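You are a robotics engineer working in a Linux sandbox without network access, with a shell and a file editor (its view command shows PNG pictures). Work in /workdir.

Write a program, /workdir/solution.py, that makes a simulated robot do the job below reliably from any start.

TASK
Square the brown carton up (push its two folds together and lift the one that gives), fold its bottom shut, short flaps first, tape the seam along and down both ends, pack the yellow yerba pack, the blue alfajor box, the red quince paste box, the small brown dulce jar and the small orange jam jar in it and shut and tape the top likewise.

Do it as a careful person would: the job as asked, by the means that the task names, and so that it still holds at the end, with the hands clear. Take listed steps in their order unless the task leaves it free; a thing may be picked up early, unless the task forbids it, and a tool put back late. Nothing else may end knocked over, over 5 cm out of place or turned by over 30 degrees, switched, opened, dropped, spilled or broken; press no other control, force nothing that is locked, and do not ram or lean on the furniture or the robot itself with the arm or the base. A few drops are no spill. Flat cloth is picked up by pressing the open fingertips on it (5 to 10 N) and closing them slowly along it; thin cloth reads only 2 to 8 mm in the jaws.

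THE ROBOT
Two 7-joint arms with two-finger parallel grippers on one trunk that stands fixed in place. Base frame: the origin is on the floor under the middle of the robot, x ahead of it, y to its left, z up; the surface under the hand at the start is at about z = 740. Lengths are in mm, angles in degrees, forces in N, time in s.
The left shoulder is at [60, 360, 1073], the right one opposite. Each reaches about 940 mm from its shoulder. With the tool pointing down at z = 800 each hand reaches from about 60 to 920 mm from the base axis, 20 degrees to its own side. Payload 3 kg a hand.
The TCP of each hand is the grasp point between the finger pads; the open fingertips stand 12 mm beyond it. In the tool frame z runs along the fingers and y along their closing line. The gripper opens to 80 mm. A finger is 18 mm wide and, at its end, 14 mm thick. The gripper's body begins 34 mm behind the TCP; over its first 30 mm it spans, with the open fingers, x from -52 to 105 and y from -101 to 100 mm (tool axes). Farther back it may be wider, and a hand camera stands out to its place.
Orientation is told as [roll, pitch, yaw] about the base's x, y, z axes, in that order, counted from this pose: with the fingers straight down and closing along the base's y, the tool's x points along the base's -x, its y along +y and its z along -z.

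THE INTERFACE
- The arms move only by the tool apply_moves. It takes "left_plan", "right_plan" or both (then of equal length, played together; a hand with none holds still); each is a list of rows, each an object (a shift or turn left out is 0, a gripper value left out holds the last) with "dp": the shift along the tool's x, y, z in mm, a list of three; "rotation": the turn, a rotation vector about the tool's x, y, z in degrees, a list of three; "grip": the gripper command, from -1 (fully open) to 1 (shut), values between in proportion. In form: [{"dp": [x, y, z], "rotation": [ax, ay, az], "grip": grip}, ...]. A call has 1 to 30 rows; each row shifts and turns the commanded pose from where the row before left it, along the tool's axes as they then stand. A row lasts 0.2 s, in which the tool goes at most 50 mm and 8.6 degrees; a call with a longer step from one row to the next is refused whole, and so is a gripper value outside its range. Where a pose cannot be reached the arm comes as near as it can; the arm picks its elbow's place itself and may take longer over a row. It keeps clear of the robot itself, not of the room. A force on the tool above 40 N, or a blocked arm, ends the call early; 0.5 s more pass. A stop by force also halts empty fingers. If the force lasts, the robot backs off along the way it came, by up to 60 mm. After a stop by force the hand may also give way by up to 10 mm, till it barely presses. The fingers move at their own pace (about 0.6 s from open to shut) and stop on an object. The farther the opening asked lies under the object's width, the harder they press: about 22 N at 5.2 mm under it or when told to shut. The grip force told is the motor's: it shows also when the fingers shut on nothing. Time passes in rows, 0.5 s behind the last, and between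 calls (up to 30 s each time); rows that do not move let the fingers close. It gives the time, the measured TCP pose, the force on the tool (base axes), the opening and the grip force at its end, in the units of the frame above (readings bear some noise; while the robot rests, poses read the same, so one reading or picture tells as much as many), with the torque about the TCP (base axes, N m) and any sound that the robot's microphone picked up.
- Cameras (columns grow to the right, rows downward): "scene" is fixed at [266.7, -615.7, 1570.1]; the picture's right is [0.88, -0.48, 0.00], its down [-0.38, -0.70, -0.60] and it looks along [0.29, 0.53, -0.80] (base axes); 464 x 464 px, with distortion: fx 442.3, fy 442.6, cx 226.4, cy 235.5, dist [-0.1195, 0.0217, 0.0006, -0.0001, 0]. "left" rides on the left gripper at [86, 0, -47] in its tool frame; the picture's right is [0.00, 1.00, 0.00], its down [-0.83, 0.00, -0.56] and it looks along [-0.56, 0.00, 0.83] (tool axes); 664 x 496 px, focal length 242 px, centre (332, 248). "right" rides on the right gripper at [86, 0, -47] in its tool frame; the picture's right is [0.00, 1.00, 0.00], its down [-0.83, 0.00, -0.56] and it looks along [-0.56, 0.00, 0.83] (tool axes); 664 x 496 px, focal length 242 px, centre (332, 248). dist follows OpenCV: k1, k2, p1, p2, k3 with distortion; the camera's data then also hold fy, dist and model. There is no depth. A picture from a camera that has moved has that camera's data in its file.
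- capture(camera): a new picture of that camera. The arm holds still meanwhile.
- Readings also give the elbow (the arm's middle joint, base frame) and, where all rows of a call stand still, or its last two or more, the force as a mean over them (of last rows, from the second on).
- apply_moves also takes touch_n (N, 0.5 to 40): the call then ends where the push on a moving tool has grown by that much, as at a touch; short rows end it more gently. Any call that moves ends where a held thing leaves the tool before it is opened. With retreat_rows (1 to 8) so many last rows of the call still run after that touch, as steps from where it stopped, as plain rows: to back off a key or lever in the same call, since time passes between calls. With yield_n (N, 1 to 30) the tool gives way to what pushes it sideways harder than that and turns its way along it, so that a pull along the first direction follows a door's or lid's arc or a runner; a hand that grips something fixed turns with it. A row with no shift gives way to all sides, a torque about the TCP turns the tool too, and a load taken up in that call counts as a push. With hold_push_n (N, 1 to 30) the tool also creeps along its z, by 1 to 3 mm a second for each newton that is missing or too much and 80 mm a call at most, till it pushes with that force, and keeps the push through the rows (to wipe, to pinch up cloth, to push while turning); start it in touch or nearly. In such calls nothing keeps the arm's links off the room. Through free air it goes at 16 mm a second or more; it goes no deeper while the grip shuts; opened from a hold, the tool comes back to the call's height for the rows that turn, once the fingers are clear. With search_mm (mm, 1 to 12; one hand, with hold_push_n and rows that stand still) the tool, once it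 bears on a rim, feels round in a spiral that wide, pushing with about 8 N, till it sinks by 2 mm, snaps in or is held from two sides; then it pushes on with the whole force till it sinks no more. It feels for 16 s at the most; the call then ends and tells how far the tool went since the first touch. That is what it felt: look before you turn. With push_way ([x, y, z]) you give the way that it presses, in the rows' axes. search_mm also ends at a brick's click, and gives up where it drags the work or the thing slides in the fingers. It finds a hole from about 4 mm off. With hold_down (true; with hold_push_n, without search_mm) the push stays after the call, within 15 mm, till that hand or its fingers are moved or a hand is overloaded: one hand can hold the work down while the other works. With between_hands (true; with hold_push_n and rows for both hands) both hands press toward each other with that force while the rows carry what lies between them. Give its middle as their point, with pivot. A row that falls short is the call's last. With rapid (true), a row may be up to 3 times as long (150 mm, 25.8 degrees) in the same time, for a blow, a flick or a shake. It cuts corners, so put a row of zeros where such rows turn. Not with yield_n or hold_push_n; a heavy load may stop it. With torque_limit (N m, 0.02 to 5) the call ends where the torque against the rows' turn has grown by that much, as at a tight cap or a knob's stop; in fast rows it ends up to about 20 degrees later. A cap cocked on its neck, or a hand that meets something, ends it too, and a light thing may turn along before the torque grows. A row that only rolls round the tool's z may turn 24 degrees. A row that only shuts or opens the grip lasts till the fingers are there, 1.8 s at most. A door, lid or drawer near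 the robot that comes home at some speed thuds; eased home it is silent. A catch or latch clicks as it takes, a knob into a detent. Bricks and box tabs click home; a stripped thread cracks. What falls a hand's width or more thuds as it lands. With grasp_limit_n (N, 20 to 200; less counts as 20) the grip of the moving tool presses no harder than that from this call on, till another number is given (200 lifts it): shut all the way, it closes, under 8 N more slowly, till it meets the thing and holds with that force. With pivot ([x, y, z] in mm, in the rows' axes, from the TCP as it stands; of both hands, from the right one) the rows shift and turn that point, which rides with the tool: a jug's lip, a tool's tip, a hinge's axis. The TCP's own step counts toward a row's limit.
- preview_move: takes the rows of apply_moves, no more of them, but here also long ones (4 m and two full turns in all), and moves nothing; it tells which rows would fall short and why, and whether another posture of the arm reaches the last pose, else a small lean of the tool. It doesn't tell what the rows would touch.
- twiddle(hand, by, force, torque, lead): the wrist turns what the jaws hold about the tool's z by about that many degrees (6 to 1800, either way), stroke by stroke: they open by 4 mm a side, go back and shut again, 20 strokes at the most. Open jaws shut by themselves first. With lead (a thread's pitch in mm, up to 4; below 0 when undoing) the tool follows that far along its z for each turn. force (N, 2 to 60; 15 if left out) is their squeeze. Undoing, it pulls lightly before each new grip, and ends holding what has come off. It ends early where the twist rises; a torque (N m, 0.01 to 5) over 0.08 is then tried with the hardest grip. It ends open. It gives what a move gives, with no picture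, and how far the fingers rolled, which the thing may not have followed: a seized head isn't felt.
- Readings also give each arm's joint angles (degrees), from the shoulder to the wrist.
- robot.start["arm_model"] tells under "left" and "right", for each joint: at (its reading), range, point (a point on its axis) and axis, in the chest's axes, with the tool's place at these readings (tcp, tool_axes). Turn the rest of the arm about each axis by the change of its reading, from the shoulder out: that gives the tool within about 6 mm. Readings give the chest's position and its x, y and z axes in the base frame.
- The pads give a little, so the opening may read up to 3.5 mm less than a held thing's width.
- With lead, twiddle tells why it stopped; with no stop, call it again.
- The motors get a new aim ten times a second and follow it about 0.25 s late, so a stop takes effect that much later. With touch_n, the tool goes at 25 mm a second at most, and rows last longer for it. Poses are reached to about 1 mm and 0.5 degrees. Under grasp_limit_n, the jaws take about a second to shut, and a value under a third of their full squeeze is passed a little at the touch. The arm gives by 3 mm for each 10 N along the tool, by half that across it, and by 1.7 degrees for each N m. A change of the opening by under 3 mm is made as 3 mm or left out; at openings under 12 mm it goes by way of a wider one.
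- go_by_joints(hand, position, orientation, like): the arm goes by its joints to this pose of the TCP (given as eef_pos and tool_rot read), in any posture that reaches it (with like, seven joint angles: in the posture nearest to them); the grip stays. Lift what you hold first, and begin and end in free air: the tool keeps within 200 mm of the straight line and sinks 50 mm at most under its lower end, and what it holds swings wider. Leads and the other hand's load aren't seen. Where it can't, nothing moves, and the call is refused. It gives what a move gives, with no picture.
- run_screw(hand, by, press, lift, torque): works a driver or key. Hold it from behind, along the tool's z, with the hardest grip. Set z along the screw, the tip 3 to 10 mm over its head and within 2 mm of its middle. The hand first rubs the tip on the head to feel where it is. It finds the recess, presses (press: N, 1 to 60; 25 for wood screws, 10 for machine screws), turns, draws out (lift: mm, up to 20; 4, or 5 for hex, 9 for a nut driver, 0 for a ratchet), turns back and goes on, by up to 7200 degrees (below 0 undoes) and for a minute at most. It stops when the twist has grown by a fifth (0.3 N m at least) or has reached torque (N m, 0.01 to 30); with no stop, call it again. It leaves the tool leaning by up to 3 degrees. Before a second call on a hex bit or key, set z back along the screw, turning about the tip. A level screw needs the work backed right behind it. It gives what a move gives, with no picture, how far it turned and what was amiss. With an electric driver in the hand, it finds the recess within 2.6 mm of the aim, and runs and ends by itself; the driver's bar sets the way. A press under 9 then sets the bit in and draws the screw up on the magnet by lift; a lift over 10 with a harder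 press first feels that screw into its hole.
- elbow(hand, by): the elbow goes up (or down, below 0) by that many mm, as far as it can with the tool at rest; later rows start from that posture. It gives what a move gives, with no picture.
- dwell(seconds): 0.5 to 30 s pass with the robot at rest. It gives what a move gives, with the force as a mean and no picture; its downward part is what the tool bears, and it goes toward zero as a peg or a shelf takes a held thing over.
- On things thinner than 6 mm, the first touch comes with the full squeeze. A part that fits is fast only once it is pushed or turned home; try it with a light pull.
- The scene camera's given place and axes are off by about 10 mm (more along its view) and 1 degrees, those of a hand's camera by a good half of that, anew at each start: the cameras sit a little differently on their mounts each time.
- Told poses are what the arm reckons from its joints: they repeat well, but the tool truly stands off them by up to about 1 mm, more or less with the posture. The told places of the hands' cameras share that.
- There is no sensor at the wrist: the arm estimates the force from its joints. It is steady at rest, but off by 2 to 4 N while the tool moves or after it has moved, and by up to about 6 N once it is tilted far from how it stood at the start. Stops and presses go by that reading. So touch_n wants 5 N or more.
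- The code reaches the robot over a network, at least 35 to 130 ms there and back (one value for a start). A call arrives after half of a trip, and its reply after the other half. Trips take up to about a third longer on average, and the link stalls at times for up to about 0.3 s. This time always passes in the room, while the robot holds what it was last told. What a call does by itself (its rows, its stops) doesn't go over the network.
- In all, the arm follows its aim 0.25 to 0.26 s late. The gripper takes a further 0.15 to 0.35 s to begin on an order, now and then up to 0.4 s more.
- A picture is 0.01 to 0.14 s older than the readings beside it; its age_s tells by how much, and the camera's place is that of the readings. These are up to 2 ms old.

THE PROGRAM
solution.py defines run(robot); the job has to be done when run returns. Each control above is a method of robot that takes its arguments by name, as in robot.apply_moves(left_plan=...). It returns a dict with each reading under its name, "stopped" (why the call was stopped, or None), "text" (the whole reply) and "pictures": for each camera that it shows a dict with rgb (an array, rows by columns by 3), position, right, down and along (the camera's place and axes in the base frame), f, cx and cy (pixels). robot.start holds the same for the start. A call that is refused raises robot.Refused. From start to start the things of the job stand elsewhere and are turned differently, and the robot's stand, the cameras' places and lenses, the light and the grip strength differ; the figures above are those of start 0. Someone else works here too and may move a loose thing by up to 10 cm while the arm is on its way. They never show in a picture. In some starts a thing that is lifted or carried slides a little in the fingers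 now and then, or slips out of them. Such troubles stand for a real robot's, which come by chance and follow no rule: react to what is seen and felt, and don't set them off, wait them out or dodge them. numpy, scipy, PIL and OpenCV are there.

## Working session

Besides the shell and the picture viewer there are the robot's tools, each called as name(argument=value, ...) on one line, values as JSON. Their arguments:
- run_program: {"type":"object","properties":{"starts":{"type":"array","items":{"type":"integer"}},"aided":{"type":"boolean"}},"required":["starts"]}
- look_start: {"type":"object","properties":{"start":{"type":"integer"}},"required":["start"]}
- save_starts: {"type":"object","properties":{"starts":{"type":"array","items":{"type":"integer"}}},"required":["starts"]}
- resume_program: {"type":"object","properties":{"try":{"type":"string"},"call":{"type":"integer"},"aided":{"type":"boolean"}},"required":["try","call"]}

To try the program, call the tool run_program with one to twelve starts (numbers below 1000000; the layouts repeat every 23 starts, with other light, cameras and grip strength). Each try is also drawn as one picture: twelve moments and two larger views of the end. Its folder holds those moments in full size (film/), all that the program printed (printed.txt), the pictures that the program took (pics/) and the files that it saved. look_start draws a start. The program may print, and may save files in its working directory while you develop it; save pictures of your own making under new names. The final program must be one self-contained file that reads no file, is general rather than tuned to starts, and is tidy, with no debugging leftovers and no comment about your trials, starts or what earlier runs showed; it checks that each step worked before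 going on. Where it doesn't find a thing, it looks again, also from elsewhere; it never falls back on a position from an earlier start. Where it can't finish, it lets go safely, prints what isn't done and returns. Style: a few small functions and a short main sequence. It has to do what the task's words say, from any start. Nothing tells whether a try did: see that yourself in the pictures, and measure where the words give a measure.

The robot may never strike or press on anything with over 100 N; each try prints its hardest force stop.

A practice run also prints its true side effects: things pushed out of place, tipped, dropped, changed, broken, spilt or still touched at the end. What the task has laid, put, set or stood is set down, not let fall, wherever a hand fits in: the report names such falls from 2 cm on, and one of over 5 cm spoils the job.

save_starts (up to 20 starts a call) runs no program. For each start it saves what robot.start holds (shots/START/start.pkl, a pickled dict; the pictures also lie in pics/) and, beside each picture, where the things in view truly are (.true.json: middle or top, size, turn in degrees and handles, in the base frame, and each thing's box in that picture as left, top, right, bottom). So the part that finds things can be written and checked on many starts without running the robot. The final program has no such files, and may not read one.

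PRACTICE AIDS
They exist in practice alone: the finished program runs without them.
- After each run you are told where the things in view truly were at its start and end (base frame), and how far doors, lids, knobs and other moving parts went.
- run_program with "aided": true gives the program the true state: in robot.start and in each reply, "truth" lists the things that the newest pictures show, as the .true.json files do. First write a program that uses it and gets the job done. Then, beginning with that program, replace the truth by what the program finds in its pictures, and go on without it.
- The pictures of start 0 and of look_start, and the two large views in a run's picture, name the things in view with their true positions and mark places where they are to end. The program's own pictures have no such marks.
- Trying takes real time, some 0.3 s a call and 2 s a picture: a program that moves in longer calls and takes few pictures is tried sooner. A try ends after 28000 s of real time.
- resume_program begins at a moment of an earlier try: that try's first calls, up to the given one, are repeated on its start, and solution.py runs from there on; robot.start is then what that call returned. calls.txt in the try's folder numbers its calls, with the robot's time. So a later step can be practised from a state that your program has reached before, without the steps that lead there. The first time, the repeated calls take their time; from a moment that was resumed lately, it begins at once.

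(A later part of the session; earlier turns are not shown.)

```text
truly, at the start (base frame, mm): brown carton middle [577.0, -167.0, 742.0], turned -92.0 degrees; yellow yerba pack middle [550.0, 122.0, 775.0], turned 83.0 degrees; brown carton inside top [532.0, -165.0, 823.0], turned -92.0 degrees; blue alfajor box middle [459.0, 133.0, 771.0], turned 83.0 degrees; red quince paste box middle [684.0, 106.0, 767.0], turned 83.0 degrees; small brown dulce jar middle [618.0, 61.0, 779.0], turned 83.0 degrees; small orange jam jar middle [631.0, 165.0, 779.0], turned 83.0 degrees; green parts tray middle [563.0, 120.0, 746.0], turned 83.0 degrees; brown carton back wall middle [572.0, -327.0, 751.0], turned to 178.0 degrees (shut 90.0, open 0.0); brown carton back top flap middle [663.0, -329.0, 751.0], turned to 0.0 degrees (shut 90.0, open 0.0); brown carton back bottom flap middle [481.0, -324.0, 751.0], turned to 0.0 degrees (shut 90.0, open 0.0); carton leaflet middle [865.0, -348.0, 873.0], turned -100.0 degrees; brown carton front top flap middle [668.0, -169.0, 742.0], turned to 0.0 degrees (shut 90.0, open 0.0); red tape gun middle [538.0, -606.0, 769.0], turned -17.0 degrees; brown carton front bottom flap middle [485.0, -164.0, 742.0], turned to 0.0 degrees (shut 90.0, open 0.0); brown carton left wall middle [578.0, -127.0, 748.0], turned to 2.0 degrees (shut 90.0, open 0.0)
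truly, at the end (base frame, mm): brown carton middle [592.0, -277.0, 742.0], turned -109.0 degrees; yellow yerba pack middle [550.0, 122.0, 775.0], turned 83.0 degrees; blue alfajor box middle [459.0, 133.0, 771.0], turned 83.0 degrees; red quince paste box middle [684.0, 106.0, 767.0], turned 83.0 degrees; small brown dulce jar middle [618.0, 61.0, 779.0], turned 83.0 degrees; small orange jam jar middle [631.0, 165.0, 779.0], turned 83.0 degrees; brown carton left bottom flap middle [544.0, -149.0, 822.0], turned to 0.0 degrees (shut 90.0, open 0.0); brown carton left wall middle [627.0, -178.0, 822.0], turned to 77.8 degrees (shut 90.0, open 0.0); brown carton back bottom flap middle [495.0, -279.0, 902.0], turned to 0.0 degrees (shut 90.0, open 0.0); brown carton back wall middle [581.0, -309.0, 902.0], turned to 102.2 degrees (shut 90.0, open 0.0); green parts tray middle [563.0, 120.0, 746.0], turned 83.0 degrees; brown carton left top flap middle [709.0, -207.0, 822.0], turned to 0.0 degrees (shut 90.0, open 0.0)
truly, parts that move: brown carton back wall turns from 90 (shut) to 0 (open) degrees: 178 at the start, 45.8 to 178 on the way, 102.2 at the end; brown carton back top flap turns from 90 (shut) to 0 (open) degrees: 0 at the start, 0 to 0 on the way, 0 at the end; brown carton back bottom flap turns from 90 (shut) to 0 (open) degrees: 0 at the start, 0 to 0 on the way, 0 at the end; brown carton front top flap turns from 90 (shut) to 0 (open) degrees: 0 at the start, 0 to 0.1 on the way, 0.1 at the end; brown carton front bottom flap turns from 90 (shut) to 0 (open) degrees: 0 at the start, 0 to 0 on the way, 0 at the end; brown carton left wall turns from 90 (shut) to 0 (open) degrees: 2 at the start, 2 to 134.2 on the way, 77.8 at the end; brown carton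 left top flap turns from 90 (shut) to 0 (open) degrees: 0 at the start, 0 to 0 on the way, 0 at the end; brown carton right wall turns from 90 (shut) to 0 (open) degrees: 2 at the start, 2 to 77.8 on the way, 77.8 at the end
Trying to square the carton: a place is out of reach.
Trying to stand it bottom up: a place is out of reach.
Trying to stand it bottom up: a place is out of reach.
Trying to stand it bottom up: the left arm finds no free way.
Trying to stand it bottom up: the left arm finds no free way.
Trying to stand it bottom up: the left arm finds no free way.
Trying to stand it bottom up: the left arm finds no free way.
Trying to stand it bottom up: the left arm finds no free way.
Not done: stand it bottom up, fold the short bottom flaps, slide it round, fold the long bottom flaps, tape the bottom, set it straight, turn it upright, slide it into reach, open the top, pack the yerba pack, pack the alfajor box, pack the quince box, pack the dulce jar, pack the jam jar, shut the top, tape the top

start 2017: the program ran to its end; ended at 1282 s after 795 calls; force stops 0; side effects: none; picture: runs/103_start2017/film.png
truly, at the start (base frame, mm): brown carton middle [663.0, -274.0, 742.0], turned -64.0 degrees; yellow yerba pack middle [664.0, 43.0, 775.0], turned 180.0 degrees; brown carton inside top [623.0, -293.0, 823.0], turned -64.0 degrees; blue alfajor box middle [664.0, -49.0, 771.0], turned 180.0 degrees; red quince paste box middle [664.0, 178.0, 767.0], turned 180.0 degrees; small brown dulce jar middle [716.0, 118.0, 779.0], turned 180.0 degrees; small orange jam jar middle [612.0, 118.0, 779.0], turned 180.0 degrees; green parts tray middle [664.0, 56.0, 746.0], turned 180.0 degrees; brown carton left bottom flap middle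 [567.0, -276.0, 748.0], turned to 0.0 degrees (shut 90.0, open 0.0); brown carton front bottom flap middle [581.0, -314.0, 742.0], turned to 0.0 degrees (shut 90.0, open 0.0); brown carton left wall middle [646.0, -238.0, 748.0], turned to 2.0 degrees (shut 90.0, open 0.0); brown carton left top flap middle [724.0, -199.0, 748.0], turned to 0.0 degrees (shut 90.0, open 0.0); brown carton back bottom flap middle [651.0, -457.0, 751.0], turned to 0.0 degrees (shut 90.0, open 0.0)
truly, at the end (base frame, mm): brown carton middle [504.0, -171.0, 792.0], turned 27.0 degrees; brown carton right top flap middle [617.0, -207.0, 839.0], turned to 89.8 degrees (shut 90.0, open 0.0); brown carton left top flap middle [471.0, -278.0, 839.0], turned to 89.8 degrees (shut 90.0, open 0.0); brown carton front top flap middle [522.0, -208.0, 843.0], turned to 90.0 degrees (shut 90.0, open 0.0); brown carton back top flap middle [565.0, -278.0, 843.0], turned to 90.0 degrees (shut 90.0, open 0.0); brown carton right wall middle [652.0, -187.0, 792.0], turned to 87.6 degrees (shut 90.0, open 0.0); brown carton left wall middle [435.0, -298.0, 792.0], turned to 87.6 degrees (shut 90.0, open 0.0); brown carton back wall middle [584.0, -314.0, 792.0], turned to 92.4 degrees (shut 90.0, open 0.0); green parts tray middle [664.0, 56.0, 746.0], turned 180.0 degrees; red tape gun middle [676.0, -644.0, 769.0], turned 9.0 degrees
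truly, parts that move: brown carton left bottom flap turns from 90 (shut) to 0 (open) degrees: 0 at the start, 0 to 165.3 on the way, 89.7 at the end; brown carton front bottom flap turns from 90 (shut) to 0 (open) degrees: 0 at the start, -0.1 to 90.3 on the way, 90 at the end; brown carton left wall turns from 90 (shut) to 0 (open) degrees: 2 at the start, 2 to 134.3 on the way, 87.6 at the end; brown carton left top flap turns from 90 (shut) to 0 (open) degrees: 0 at the start, -0.6 to 98.7 on the way, 89.8 at the end; brown carton back bottom flap turns from 90 (shut) to 0 (open) degrees: 0 at the start, 0 to 90.3 on the way, 90 at the end; brown carton back wall turns from 90 (shut) to 0 (open) degrees: 178 at the start, 45.7 to 178 on the way, 92.4 at the end; brown carton back top flap turns from 90 (shut) to 0 (open) degrees: 0 at the start, -67.1 to 90 on the way, 90 at the end; brown carton front top flap turns from 90 (shut) to 0 (open) degrees: 0 at the start, -65 to 90.1 on the way, 90 at the end
Trying to tape the bottom: stopped in row 24 (right hand): the held thing left the tool; the commanded pose is now the measured one.
The carton is packed and taped.

start 2018: the program ran to its end; ended at 1189 s after 740 calls; force stops 0; side effects: none; picture: runs/103_start2018/film.png
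truly, at the start (base frame, mm): brown carton middle [474.0, -175.0, 742.0], turned -94.0 degrees; yellow yerba pack middle [486.0, 148.0, 775.0], turned 109.0 degrees; brown carton inside top [429.0, -172.0, 823.0], turned -94.0 degrees; blue alfajor box middle [399.0, 118.0, 771.0], turned 109.0 degrees; red quince paste box middle [614.0, 192.0, 767.0], turned 109.0 degrees; small brown dulce jar middle [574.0, 123.0, 779.0], turned 109.0 degrees; small orange jam jar middle [540.0, 221.0, 779.0], turned 109.0 degrees; green parts tray middle [499.0, 152.0, 746.0], turned 109.0 degrees; carton leaflet middle [724.0, -236.0, 873.0], turned -89.0 degrees; brown carton left top flap middle [564.0, -141.0, 748.0], turned to 0.0 degrees (shut 90.0, open 0.0); brown carton front top flap middle [565.0, -181.0, 742.0], turned to 0.0 degrees (shut 90.0, open 0.0); brown carton left wall middle [476.0, -135.0, 748.0], turned to 2.0 degrees (shut 90.0, open 0.0); brown carton back top flap middle [555.0, -341.0, 751.0], turned to 0.0 degrees (shut 90.0, open 0.0); brown carton back wall middle [463.0, -335.0, 751.0], turned to 178.0 degrees (shut 90.0, open 0.0); brown carton left bottom flap middle [389.0, -129.0, 748.0], turned to 0.0 degrees (shut 90.0, open 0.0); brown carton front bottom flap middle [383.0, -169.0, 742.0], turned to 0.0 degrees (shut 90.0, open 0.0)
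truly, at the end (base frame, mm): brown carton middle [394.0, -90.0, 792.0], turned 48.0 degrees; brown carton right top flap middle [513.0, -83.0, 839.0], turned to 90.0 degrees (shut 90.0, open 0.0); brown carton left top flap middle [402.0, -202.0, 839.0], turned to 90.0 degrees (shut 90.0, open 0.0); brown carton right wall middle [539.0, -52.0, 792.0], turned to 87.6 degrees (shut 90.0, open 0.0); brown carton left wall middle [376.0, -233.0, 792.0], turned to 87.6 degrees (shut 90.0, open 0.0); brown carton front top flap middle [424.0, -117.0, 843.0], turned to 90.3 degrees (shut 90.0, open 0.0); brown carton back top flap middle [490.0, -167.0, 843.0], turned to 90.2 degrees (shut 90.0, open 0.0); green parts tray middle [499.0, 152.0, 746.0], turned 109.0 degrees; brown carton back wall middle [520.0, -195.0, 792.0], turned to 92.4 degrees (shut 90.0, open 0.0); red tape gun middle [405.0, -557.0, 769.0], turned -20.0 degrees; carton leaflet middle [724.0, -236.0, 873.0], turned -89.0 degrees
truly, parts that move: brown carton left top flap turns from 90 (shut) to 0 (open) degrees: 0 at the start, -0.8 to 99.9 on the way, 90 at the end; brown carton front top flap turns from 90 (shut) to 0 (open) degrees: 0 at the start, -65.8 to 90.3 on the way, 90.3 at the end; brown carton left wall turns from 90 (shut) to 0 (open) degrees: 2 at the start, 2 to 134.1 on the way, 87.6 at the end; brown carton back top flap turns from 90 (shut) to 0 (open) degrees: 0 at the start, -66.9 to 90.2 on the way, 90.2 at the end; brown carton back wall turns from 90 (shut) to 0 (open) degrees: 178 at the start, 45.9 to 178 on the way, 92.4 at the end; brown carton left bottom flap turns from 90 (shut) to 0 (open) degrees: 0 at the start, 0 to 165.3 on the way, 89.7 at the end; brown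 carton front bottom flap turns from 90 (shut) to 0 (open) degrees: 0 at the start, -0.4 to 90.3 on the way, 90 at the end; brown carton right top flap turns from 90 (shut) to 0 (open) degrees: -0 at the start, -1.3 to 90 on the way, 90 at the end
Trying to tape the top: stopped in row 7 (right hand): the held thing left the tool; the commanded pose is now the measured one.
The carton is packed and taped.

start 2019: the program ran to its end; ended at 1210 s after 749 calls; force stops 0; side effects: none; picture: runs/103_start2019/film.png
truly, at the start (base frame, mm): brown carton middle [564.0, -245.0, 742.0], turned -81.0 degrees; yellow yerba pack middle [733.0, 24.0, 775.0], turned 90.0 degrees; brown carton inside top [519.0, -252.0, 823.0], turned -81.0 degrees; blue alfajor box middle [641.0, 24.0, 771.0], turned 90.0 degrees; red quince paste box middle [868.0, 23.0, 767.0], turned 90.0 degrees; small brown dulce jar middle [808.0, -28.0, 779.0], turned 90.0 degrees; small orange jam jar middle [808.0, 76.0, 779.0], turned 90.0 degrees; brown carton left bottom flap middle [471.0, -219.0, 748.0], turned to 0.0 degrees (shut 90.0, open 0.0); brown carton front bottom flap middle [473.0, -259.0, 742.0], turned to 0.0 degrees (shut 90.0, open 0.0); brown carton left wall middle [557.0, -205.0, 748.0], turned to 2.0 degrees (shut 90.0, open 0.0); brown carton back bottom flap middle [498.0, -417.0, 751.0], turned to 0.0 degrees (shut 90.0, open 0.0); brown carton back wall middle [588.0, -403.0, 751.0], turned to 178.0 degrees (shut 90.0, open 0.0); brown carton left top flap middle [644.0, -192.0, 748.0], turned to 0.0 degrees (shut 90.0, open 0.0); brown carton front top flap middle [654.0, -231.0, 742.0], turned to 0.0 degrees (shut 90.0, open 0.0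); brown carton back top flap middle [678.0, -389.0, 751.0], turned to 0.0 degrees (shut 90.0, open 0.0); green parts tray middle [746.0, 24.0, 746.0], turned 90.0 degrees
truly, at the end (base frame, mm): brown carton middle [495.0, -175.0, 792.0], turned 29.0 degrees; brown carton left top flap middle [465.0, -283.0, 839.0], turned to 89.9 degrees (shut 90.0, open 0.0); brown carton right top flap middle [609.0, -208.0, 839.0], turned to 89.9 degrees (shut 90.0, open 0.0); brown carton back top flap middle [560.0, -280.0, 843.0], turned to 90.1 degrees (shut 90.0, open 0.0); brown carton front top flap middle [515.0, -211.0, 843.0], turned to 90.2 degrees (shut 90.0, open 0.0); brown carton right wall middle [644.0, -187.0, 792.0], turned to 87.6 degrees (shut 90.0, open 0.0); brown carton left wall middle [430.0, -304.0, 792.0], turned to 87.6 degrees (shut 90.0, open 0.0); brown carton back wall middle [579.0, -316.0, 792.0], turned to 92.4 degrees (shut 90.0, open 0.0); green parts tray middle [736.0, 25.0, 746.0], turned 90.0 degrees; red tape gun middle [573.0, -718.0, 769.0], turned 1.0 degrees
truly, parts that move: brown carton left bottom flap turns from 90 (shut) to 0 (open) degrees: 0 at the start, 0 to 164.8 on the way, 89.7 at the end; brown carton front bottom flap turns from 90 (shut) to 0 (open) degrees: 0 at the start, -0.5 to 90.3 on the way, 90 at the end; brown carton left wall turns from 90 (shut) to 0 (open) degrees: 2 at the start, 2 to 134.3 on the way, 87.6 at the end; brown carton back bottom flap turns from 90 (shut) to 0 (open) degrees: 0 at the start, 0 to 90.2 on the way, 90 at the end; brown carton back wall turns from 90 (shut) to 0 (open) degrees: 178 at the start, 45.7 to 178 on the way, 92.4 at the end; brown carton left top flap turns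 from 90 (shut) to 0 (open) degrees: 0 at the start, 0 to 100.3 on the way, 89.9 at the end; brown carton front top flap turns from 90 (shut) to 0 (open) degrees: 0 at the start, -65 to 90.2 on the way, 90.2 at the end; brown carton back top flap turns from 90 (shut) to 0 (open) degrees: 0 at the start, -67.2 to 90.1 on the way, 90.1 at the end
Trying to pack the quince box: stopped in row 4 (left hand): the held thing left the tool; the commanded pose is now the measured one.
Trying to pack the quince box: stopped in row 4 (left hand): the held thing left the tool; the commanded pose is now the measured one.
The carton is packed and taped.

start 2020: the program ran to its end; ended at 901 s after 614 calls; force stops 0; side effects: parcel dulce was dropped, not set down; small brown dulce jar was let fall 12 cm into its place; picture: runs/103_start2020/film.png
truly, at the start (base frame, mm): brown carton middle [651.0, -203.0, 742.0], turned -90.0 degrees; yellow yerba pack middle [669.0, 169.0, 775.0], turned 13.0 degrees; brown carton inside top [606.0, -203.0, 823.0], turned -90.0 degrees; blue alfajor box middle [648.0, 258.0, 771.0], turned 13.0 degrees; red quince paste box middle [700.0, 37.0, 767.0], turned 13.0 degrees; small brown dulce jar middle [636.0, 83.0, 779.0], turned 13.0 degrees; small orange jam jar middle [737.0, 108.0, 779.0], turned 13.0 degrees; brown carton back bottom flap middle [561.0, -363.0, 751.0], turned to 0.0 degrees (shut 90.0, open 0.0); brown carton back wall middle [652.0, -363.0, 751.0], turned to 178.0 degrees (shut 90.0, open 0.0); brown carton front bottom flap middle [560.0, -204.0, 742.0], turned to 0.0 degrees (shut 90.0, open 0.0); brown carton back top flap middle [744.0, -362.0, 751.0], turned to 0.0 degrees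 (shut 90.0, open 0.0); brown carton left bottom flap middle [563.0, -163.0, 748.0], turned to 0.0 degrees (shut 90.0, open 0.0); brown carton left wall middle [651.0, -163.0, 748.0], turned to 2.0 degrees (shut 90.0, open 0.0); brown carton front top flap middle [742.0, -202.0, 742.0], turned to 0.0 degrees (shut 90.0, open 0.0); green parts tray middle [672.0, 156.0, 746.0], turned 13.0 degrees; brown carton left top flap middle [738.0, -162.0, 748.0], turned to 0.0 degrees (shut 90.0, open 0.0)
truly, at the end (base frame, mm): brown carton middle [514.0, -116.0, 792.0], turned 30.0 degrees; yellow yerba pack middle [475.0, -225.0, 777.0], turned 125.0 degrees; brown carton inside top [554.0, -187.0, 748.0], turned 30.0 degrees; blue alfajor box middle [631.0, -142.0, 773.0], turned 121.0 degrees; red quince paste box middle [512.0, -201.0, 770.0], turned 125.0 degrees; small brown dulce jar middle [680.0, 46.0, 771.0], turned 47.0 degrees; brown carton left top flap middle [450.0, -247.0, 880.0], turned to -1.1 degrees (shut 90.0, open 0.0); brown carton right top flap middle [664.0, -125.0, 880.0], turned to -1.5 degrees (shut 90.0, open 0.0); brown carton back top flap middle [610.0, -273.0, 878.0], turned to -30.8 degrees (shut 90.0, open 0.0); brown carton front top flap middle [503.0, -99.0, 878.0], turned to -30.0 degrees (shut 90.0, open 0.0); brown carton left wall middle [451.0, -246.0, 792.0], turned to 87.6 degrees (shut 90.0, open 0.0); brown carton right wall middle [663.0, -126.0, 792.0], turned to 87.6 degrees (shut 90.0, open 0.0); brown carton back wall middle [600.0, -255.0, 792.0], turned to 92.4 degrees (shut 90.0, open 0.0); green parts tray middle [672.0, 156.0, 746.0], turned 13.0 degrees; brown carton left bottom flap middle [485.0, -225.0,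 745.0], turned to 89.7 degrees (shut 90.0, open 0.0); brown carton right bottom flap middle [628.0, -147.0, 745.0], turned to 89.7 degrees (shut 90.0, open 0.0)
truly, parts that move: brown carton back bottom flap turns from 90 (shut) to 0 (open) degrees: 0 at the start, 0 to 90 on the way, 90 at the end; brown carton back wall turns from 90 (shut) to 0 (open) degrees: 178 at the start, 46.1 to 178 on the way, 92.4 at the end; brown carton front bottom flap turns from 90 (shut) to 0 (open) degrees: 0 at the start, 0 to 90 on the way, 90 at the end; brown carton back top flap turns from 90 (shut) to 0 (open) degrees: 0 at the start, -66.1 to 1.2 on the way, -30.8 at the end; brown carton left bottom flap turns from 90 (shut) to 0 (open) degrees: 0 at the start, 0 to 164.4 on the way, 89.7 at the end; brown carton left wall turns from 90 (shut) to 0 (open) degrees: 2 at the start, 2 to 133.9 on the way, 87.6 at the end; brown carton front top flap turns from 90 (shut) to 0 (open) degrees: 0 at the start, -64.5 to 2.2 on the way, -30 at the end; brown carton left top flap turns from 90 (shut) to 0 (open) degrees: 0 at the start, -1.1 to 0 on the way, -1.1 at the end
Trying to pack the dulce jar: stopped (left hand): the held thing left the tool; the commanded pose is now the measured one.
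Trying to pack the dulce jar: a place is out of reach.
Trying to pack the dulce jar: a place is out of reach.
Trying to pack the dulce jar: a place is out of reach.
Trying to pack the dulce jar: a place is out of reach.
Trying to pack the dulce jar: a place is out of reach.
Trying to pack the dulce jar: a place is out of reach.
Not done: pack the dulce jar, pack the jam jar, shut the top, tape the top

start 2021: the program ran to its end; ended at 1050 s after 616 calls; force stops 0; side effects: none; picture: runs/103_start2021/film.png
truly, at the start (base frame, mm): brown carton middle [617.0, -158.0, 742.0], turned -88.0 degrees; yellow yerba pack middle [669.0, 172.0, 775.0], turned 56.0 degrees; brown carton inside top [572.0, -160.0, 823.0], turned -88.0 degrees; blue alfajor box middle [592.0, 224.0, 771.0], turned 56.0 degrees; red quince paste box middle [780.0, 97.0, 767.0], turned 56.0 degrees; small brown dulce jar middle [702.0, 87.0, 779.0], turned 56.0 degrees; small orange jam jar middle [760.0, 173.0, 779.0], turned 56.0 degrees; brown carton back wall middle [623.0, -318.0, 751.0], turned to 178.0 degrees (shut 90.0, open 0.0); brown carton back bottom flap middle [532.0, -322.0, 751.0], turned to 0.0 degrees (shut 90.0, open 0.0); brown carton back top flap middle [715.0, -314.0, 751.0], turned to 0.0 degrees (shut 90.0, open 0.0); brown carton left wall middle [615.0, -118.0, 748.0], turned to 2.0 degrees (shut 90.0, open 0.0); brown carton front bottom flap middle [525.0, -162.0, 742.0], turned to 0.0 degrees (shut 90.0, open 0.0); brown carton front top flap middle [708.0, -154.0, 742.0], turned to 0.0 degrees (shut 90.0, open 0.0); brown carton left bottom flap middle [527.0, -122.0, 748.0], turned to 0.0 degrees (shut 90.0, open 0.0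); brown carton left top flap middle [702.0, -114.0, 748.0], turned to 0.0 degrees (shut 90.0, open 0.0); carton leaflet middle [913.0, -239.0, 873.0], turned -84.0 degrees
truly, at the end (base frame, mm): brown carton middle [477.0, -76.0, 792.0], turned 36.0 degrees; brown carton right top flap middle [595.0, -93.0, 839.0], turned to 89.9 degrees (shut 90.0, open 0.0); brown carton left top flap middle [462.0, -187.0, 839.0], turned to 89.9 degrees (shut 90.0, open 0.0); brown carton front top flap middle [502.0, -109.0, 843.0], turned to 90.2 degrees (shut 90.0, open 0.0); brown carton left wall middle [431.0, -212.0, 792.0], turned to 87.6 degrees (shut 90.0, open 0.0); brown carton right wall middle [627.0, -68.0, 792.0], turned to 87.6 degrees (shut 90.0, open 0.0); brown carton back top flap middle [556.0, -171.0, 843.0], turned to 90.1 degrees (shut 90.0, open 0.0); brown carton back wall middle [580.0, -204.0, 792.0], turned to 92.4 degrees (shut 90.0, open 0.0); green parts tray middle [679.0, 165.0, 746.0], turned 56.0 degrees; red tape gun middle [606.0, -534.0, 769.0], turned 14.0 degrees
truly, parts that move: brown carton back wall turns from 90 (shut) to 0 (open) degrees: 178 at the start, 45.8 to 178 on the way, 92.4 at the end; brown carton back bottom flap turns from 90 (shut) to 0 (open) degrees: 0 at the start, 0 to 90.2 on the way, 90 at the end; brown carton back top flap turns from 90 (shut) to 0 (open) degrees: 0 at the start, -65.9 to 90.1 on the way, 90.1 at the end; brown carton left wall turns from 90 (shut) to 0 (open) degrees: 2 at the start, 2 to 134.2 on the way, 87.6 at the end; brown carton front bottom flap turns from 90 (shut) to 0 (open) degrees: 0 at the start, 0 to 90.3 on the way, 90 at the end; brown carton front top flap turns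 from 90 (shut) to 0 (open) degrees: 0 at the start, -65 to 90.2 on the way, 90.2 at the end; brown carton left bottom flap turns from 90 (shut) to 0 (open) degrees: 0 at the start, 0 to 165.7 on the way, 89.7 at the end; brown carton left top flap turns from 90 (shut) to 0 (open) degrees: 0 at the start, -0.9 to 100.6 on the way, 89.9 at the end
The carton is packed and taped.

start 2022: the program ran to its end; ended at 1043 s after 600 calls; force stops 0; side effects: none; picture: runs/103_start2022/film.png
truly, at the start (base frame, mm): brown carton middle [669.0, -41.0, 742.0], turned -96.0 degrees; yellow yerba pack middle [826.0, 294.0, 775.0], turned 8.0 degrees; brown carton inside top [625.0, -37.0, 823.0], turned -96.0 degrees; blue alfajor box middle [813.0, 385.0, 771.0], turned 8.0 degrees; red quince paste box middle [846.0, 160.0, 767.0], turned 8.0 degrees; small brown dulce jar middle [786.0, 212.0, 779.0], turned 8.0 degrees; small orange jam jar middle [888.0, 227.0, 779.0], turned 8.0 degrees; brown carton back bottom flap middle [563.0, -191.0, 751.0], turned to 0.0 degrees (shut 90.0, open 0.0); brown carton back wall middle [654.0, -200.0, 751.0], turned to 178.0 degrees (shut 90.0, open 0.0); brown carton front bottom flap middle [578.0, -32.0, 742.0], turned to 0.0 degrees (shut 90.0, open 0.0); brown carton left bottom flap middle [586.0, 7.0, 748.0], turned to 0.0 degrees (shut 90.0, open 0.0); brown carton left wall middle [673.0, -1.0, 748.0], turned to 2.0 degrees (shut 90.0, open 0.0); brown carton back top flap middle [745.0, -209.0, 751.0], turned to 0.0 degrees (shut 90.0, open 0.0); brown carton front top flap middle [760.0, -50.0, 742.0], turned to 0.0 degrees (shut 90.0, open 0.0); brown carton left top flap middle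 [760.0, -9.0, 748.0], turned to 0.0 degrees (shut 90.0, open 0.0)
truly, at the end (base frame, mm): brown carton middle [561.0, -100.0, 792.0], turned 22.0 degrees; brown carton right top flap middle [671.0, -146.0, 839.0], turned to 89.8 degrees (shut 90.0, open 0.0); brown carton left top flap middle [519.0, -204.0, 839.0], turned to 89.8 degrees (shut 90.0, open 0.0); brown carton front top flap middle [577.0, -138.0, 843.0], turned to 90.1 degrees (shut 90.0, open 0.0); brown carton back top flap middle [614.0, -212.0, 843.0], turned to 90.1 degrees (shut 90.0, open 0.0); brown carton right wall middle [708.0, -129.0, 792.0], turned to 87.6 degrees (shut 90.0, open 0.0); brown carton left wall middle [482.0, -221.0, 792.0], turned to 87.6 degrees (shut 90.0, open 0.0); brown carton back wall middle [629.0, -249.0, 792.0], turned to 92.4 degrees (shut 90.0, open 0.0); red tape gun middle [715.0, -456.0, 769.0], turned -21.0 degrees; green parts tray middle [828.0, 281.0, 746.0], turned 8.0 degrees
truly, parts that move: brown carton back bottom flap turns from 90 (shut) to 0 (open) degrees: 0 at the start, 0 to 90.3 on the way, 90 at the end; brown carton back wall turns from 90 (shut) to 0 (open) degrees: 178 at the start, 45.9 to 178 on the way, 92.4 at the end; brown carton front bottom flap turns from 90 (shut) to 0 (open) degrees: 0 at the start, -0.1 to 90.3 on the way, 90 at the end; brown carton left bottom flap turns from 90 (shut) to 0 (open) degrees: 0 at the start, 0 to 164.9 on the way, 89.7 at the end; brown carton left wall turns from 90 (shut) to 0 (open) degrees: 2 at the start, 2 to 134.1 on the way, 87.6 at the end; brown carton back top flap turns from 90 (shut) to 0 (open) degrees: 0 at the start, -65.8 to 90.1 on the way, 90.1 at the end; brown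 carton front top flap turns from 90 (shut) to 0 (open) degrees: 0 at the start, -66 to 90.1 on the way, 90.1 at the end; brown carton left top flap turns from 90 (shut) to 0 (open) degrees: 0 at the start, -1.5 to 99.3 on the way, 89.8 at the end
The carton is packed and taped.

start 2023: the program ran to its end; ended at 1087 s after 631 calls; force stops 0; side effects: none; picture: runs/103_start2023/film.png
truly, at the start (base frame, mm): brown carton middle [581.0, -251.0, 742.0], turned -84.0 degrees; yellow yerba pack middle [772.0, 74.0, 775.0], turned -99.0 degrees; brown carton inside top [537.0, -256.0, 823.0], turned -84.0 degrees; blue alfajor box middle [862.0, 59.0, 771.0], turned -99.0 degrees; red quince paste box middle [638.0, 96.0, 767.0], turned -99.0 degrees; small brown dulce jar middle [706.0, 138.0, 779.0], turned -99.0 degrees; small orange jam jar middle [689.0, 35.0, 779.0], turned -99.0 degrees; brown carton back wall middle [597.0, -410.0, 751.0], turned to 178.0 degrees (shut 90.0, open 0.0); brown carton back bottom flap middle [506.0, -420.0, 751.0], turned to 0.0 degrees (shut 90.0, open 0.0); brown carton back top flap middle [688.0, -401.0, 751.0], turned to 0.0 degrees (shut 90.0, open 0.0); brown carton left wall middle [577.0, -211.0, 748.0], turned to 2.0 degrees (shut 90.0, open 0.0); brown carton front bottom flap middle [490.0, -261.0, 742.0], turned to 0.0 degrees (shut 90.0, open 0.0); brown carton front top flap middle [672.0, -242.0, 742.0], turned to 0.0 degrees (shut 90.0, open 0.0); brown carton left bottom flap middle [490.0, -220.0, 748.0], turned to 0.0 degrees (shut 90.0, open 0.0); brown carton left top flap middle [664.0, -203.0, 748.0], turned to 0.0 degrees (shut 90.0, open 0.0); green parts tray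 middle [759.0, 76.0, 746.0], turned -99.0 degrees
truly, at the end (base frame, mm): brown carton middle [518.0, -100.0, 792.0], turned 32.0 degrees; brown carton left top flap middle [493.0, -210.0, 839.0], turned to 89.8 degrees (shut 90.0, open 0.0); brown carton right top flap middle [633.0, -127.0, 839.0], turned to 89.8 degrees (shut 90.0, open 0.0); brown carton front top flap middle [539.0, -135.0, 843.0], turned to 90.1 degrees (shut 90.0, open 0.0); brown carton back top flap middle [588.0, -202.0, 843.0], turned to 90.0 degrees (shut 90.0, open 0.0); brown carton left wall middle [460.0, -232.0, 792.0], turned to 87.6 degrees (shut 90.0, open 0.0); brown carton right wall middle [667.0, -104.0, 792.0], turned to 87.6 degrees (shut 90.0, open 0.0); brown carton back wall middle [609.0, -236.0, 792.0], turned to 92.4 degrees (shut 90.0, open 0.0); green parts tray middle [759.0, 76.0, 746.0], turned -99.0 degrees; red tape gun middle [633.0, -665.0, 769.0], turned 17.0 degrees
truly, parts that move: brown carton back wall turns from 90 (shut) to 0 (open) degrees: 178 at the start, 45.8 to 178 on the way, 92.4 at the end; brown carton back bottom flap turns from 90 (shut) to 0 (open) degrees: 0 at the start, 0 to 90.1 on the way, 90 at the end; brown carton back top flap turns from 90 (shut) to 0 (open) degrees: 0 at the start, -66.6 to 90 on the way, 90 at the end; brown carton left wall turns from 90 (shut) to 0 (open) degrees: 2 at the start, 2 to 134.2 on the way, 87.6 at the end; brown carton front bottom flap turns from 90 (shut) to 0 (open) degrees: 0 at the start, -0.3 to 90.3 on the way, 90 at the end; brown carton front top flap turns from 90 (shut) to 0 (open) degrees: 0 at the start, -64.2 to 90.1 on the way, 90.1 at the end; brown carton left bottom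 flap turns from 90 (shut) to 0 (open) degrees: 0 at the start, 0 to 164.5 on the way, 89.7 at the end; brown carton left top flap turns from 90 (shut) to 0 (open) degrees: 0 at the start, -1.2 to 99.7 on the way, 89.8 at the end
The carton is packed and taped.

start 2028: the program ran to its end; ended at 1703 s after 1194 calls; force stops 0; side effects: none; picture: runs/103_start2028/film.png
truly, at the start (base frame, mm): brown carton middle [619.0, -287.0, 742.0], turned -66.0 degrees; yellow yerba pack middle [812.0, 95.0, 775.0], turned 155.0 degrees; brown carton inside top [578.0, -305.0, 823.0], turned -66.0 degrees; blue alfajor box middle [773.0, 12.0, 771.0], turned 155.0 degrees; red quince paste box middle [869.0, 218.0, 767.0], turned 155.0 degrees; small brown dulce jar middle [891.0, 141.0, 779.0], turned 155.0 degrees; small orange jam jar middle [796.0, 185.0, 779.0], turned 155.0 degrees; brown carton left bottom flap middle [523.0, -286.0, 748.0], turned to 0.0 degrees (shut 90.0, open 0.0); brown carton front bottom flap middle [535.0, -324.0, 742.0], turned to 0.0 degrees (shut 90.0, open 0.0); brown carton left wall middle [603.0, -251.0, 748.0], turned to 2.0 degrees (shut 90.0, open 0.0); dessert plate middle [540.0, 828.0, 875.0], turned 0.0 degrees; alfajor middle [570.0, 828.0, 889.0], turned 0.0 degrees; brown carton left top flap middle [683.0, -216.0, 748.0], turned to 0.0 degrees (shut 90.0, open 0.0); brown carton front top flap middle [703.0, -251.0, 742.0], turned to 0.0 degrees (shut 90.0, open 0.0); brown carton back bottom flap middle [599.0, -470.0, 751.0], turned to 0.0 degrees (shut 90.0, open 0.0); brown carton back wall middle [683.0, -434.0, 751.0], turned to 178.0 degrees (shut 90.0, open 0.0)
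truly, at the end (base frame, mm): brown carton middle [551.0, -104.0, 792.0], turned 23.0 degrees; brown carton left top flap middle [511.0, -209.0, 839.0], turned to 89.8 degrees (shut 90.0, open 0.0); brown carton back top flap middle [605.0, -215.0, 843.0], turned to 90.0 degrees (shut 90.0, open 0.0); brown carton front top flap middle [567.0, -142.0, 843.0], turned to 90.1 degrees (shut 90.0, open 0.0); brown carton left wall middle [474.0, -226.0, 792.0], turned to 87.6 degrees (shut 90.0, open 0.0); brown carton back wall middle [621.0, -252.0, 792.0], turned to 92.4 degrees (shut 90.0, open 0.0); brown carton right top flap middle [661.0, -148.0, 839.0], turned to 89.8 degrees (shut 90.0, open 0.0); brown carton right wall middle [698.0, -131.0, 792.0], turned to 87.6 degrees (shut 90.0, open 0.0)
truly, parts that move: brown carton left bottom flap turns from 90 (shut) to 0 (open) degrees: 0 at the start, 0 to 164.8 on the way, 89.7 at the end; brown carton front bottom flap turns from 90 (shut) to 0 (open) degrees: 0 at the start, -0.2 to 90.3 on the way, 90 at the end; brown carton left wall turns from 90 (shut) to 0 (open) degrees: 2 at the start, 2 to 134 on the way, 87.6 at the end; brown carton left top flap turns from 90 (shut) to 0 (open) degrees: 0 at the start, -0.3 to 99.5 on the way, 89.8 at the end; brown carton front top flap turns from 90 (shut) to 0 (open) degrees: 0 at the start, -64.2 to 90.1 on the way, 90.1 at the end; brown carton back bottom flap turns from 90 (shut) to 0 (open) degrees: 0 at the start, 0 to 90.3 on the way, 90 at the end; brown carton back wall turns from 90 (shut) to 0 (open) degrees: 178 at the start, 46 to 178 on the way, 92.4 at the end; brown carton back top flap turns from 90 (shut) to 0 (open) degrees: 0 at the start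, -66.2 to 90.1 on the way, 90 at the end
Trying to tape the bottom: stopped in row 5 (right hand): the held thing left the tool; the commanded pose is now the measured one.
Trying to tape the top: stopped in row 24 (right hand): the held thing left the tool; the commanded pose is now the measured one.
Trying to tape the top: a place is out of reach.
Trying to tape the top: a place is out of reach.
Trying to tape the top: a place is out of reach.
Trying to tape the top: a place is out of reach.
Trying to tape the top: a place is out of reach.
Trying to tape the top: a place is out of reach.
Not done: tape the top
```

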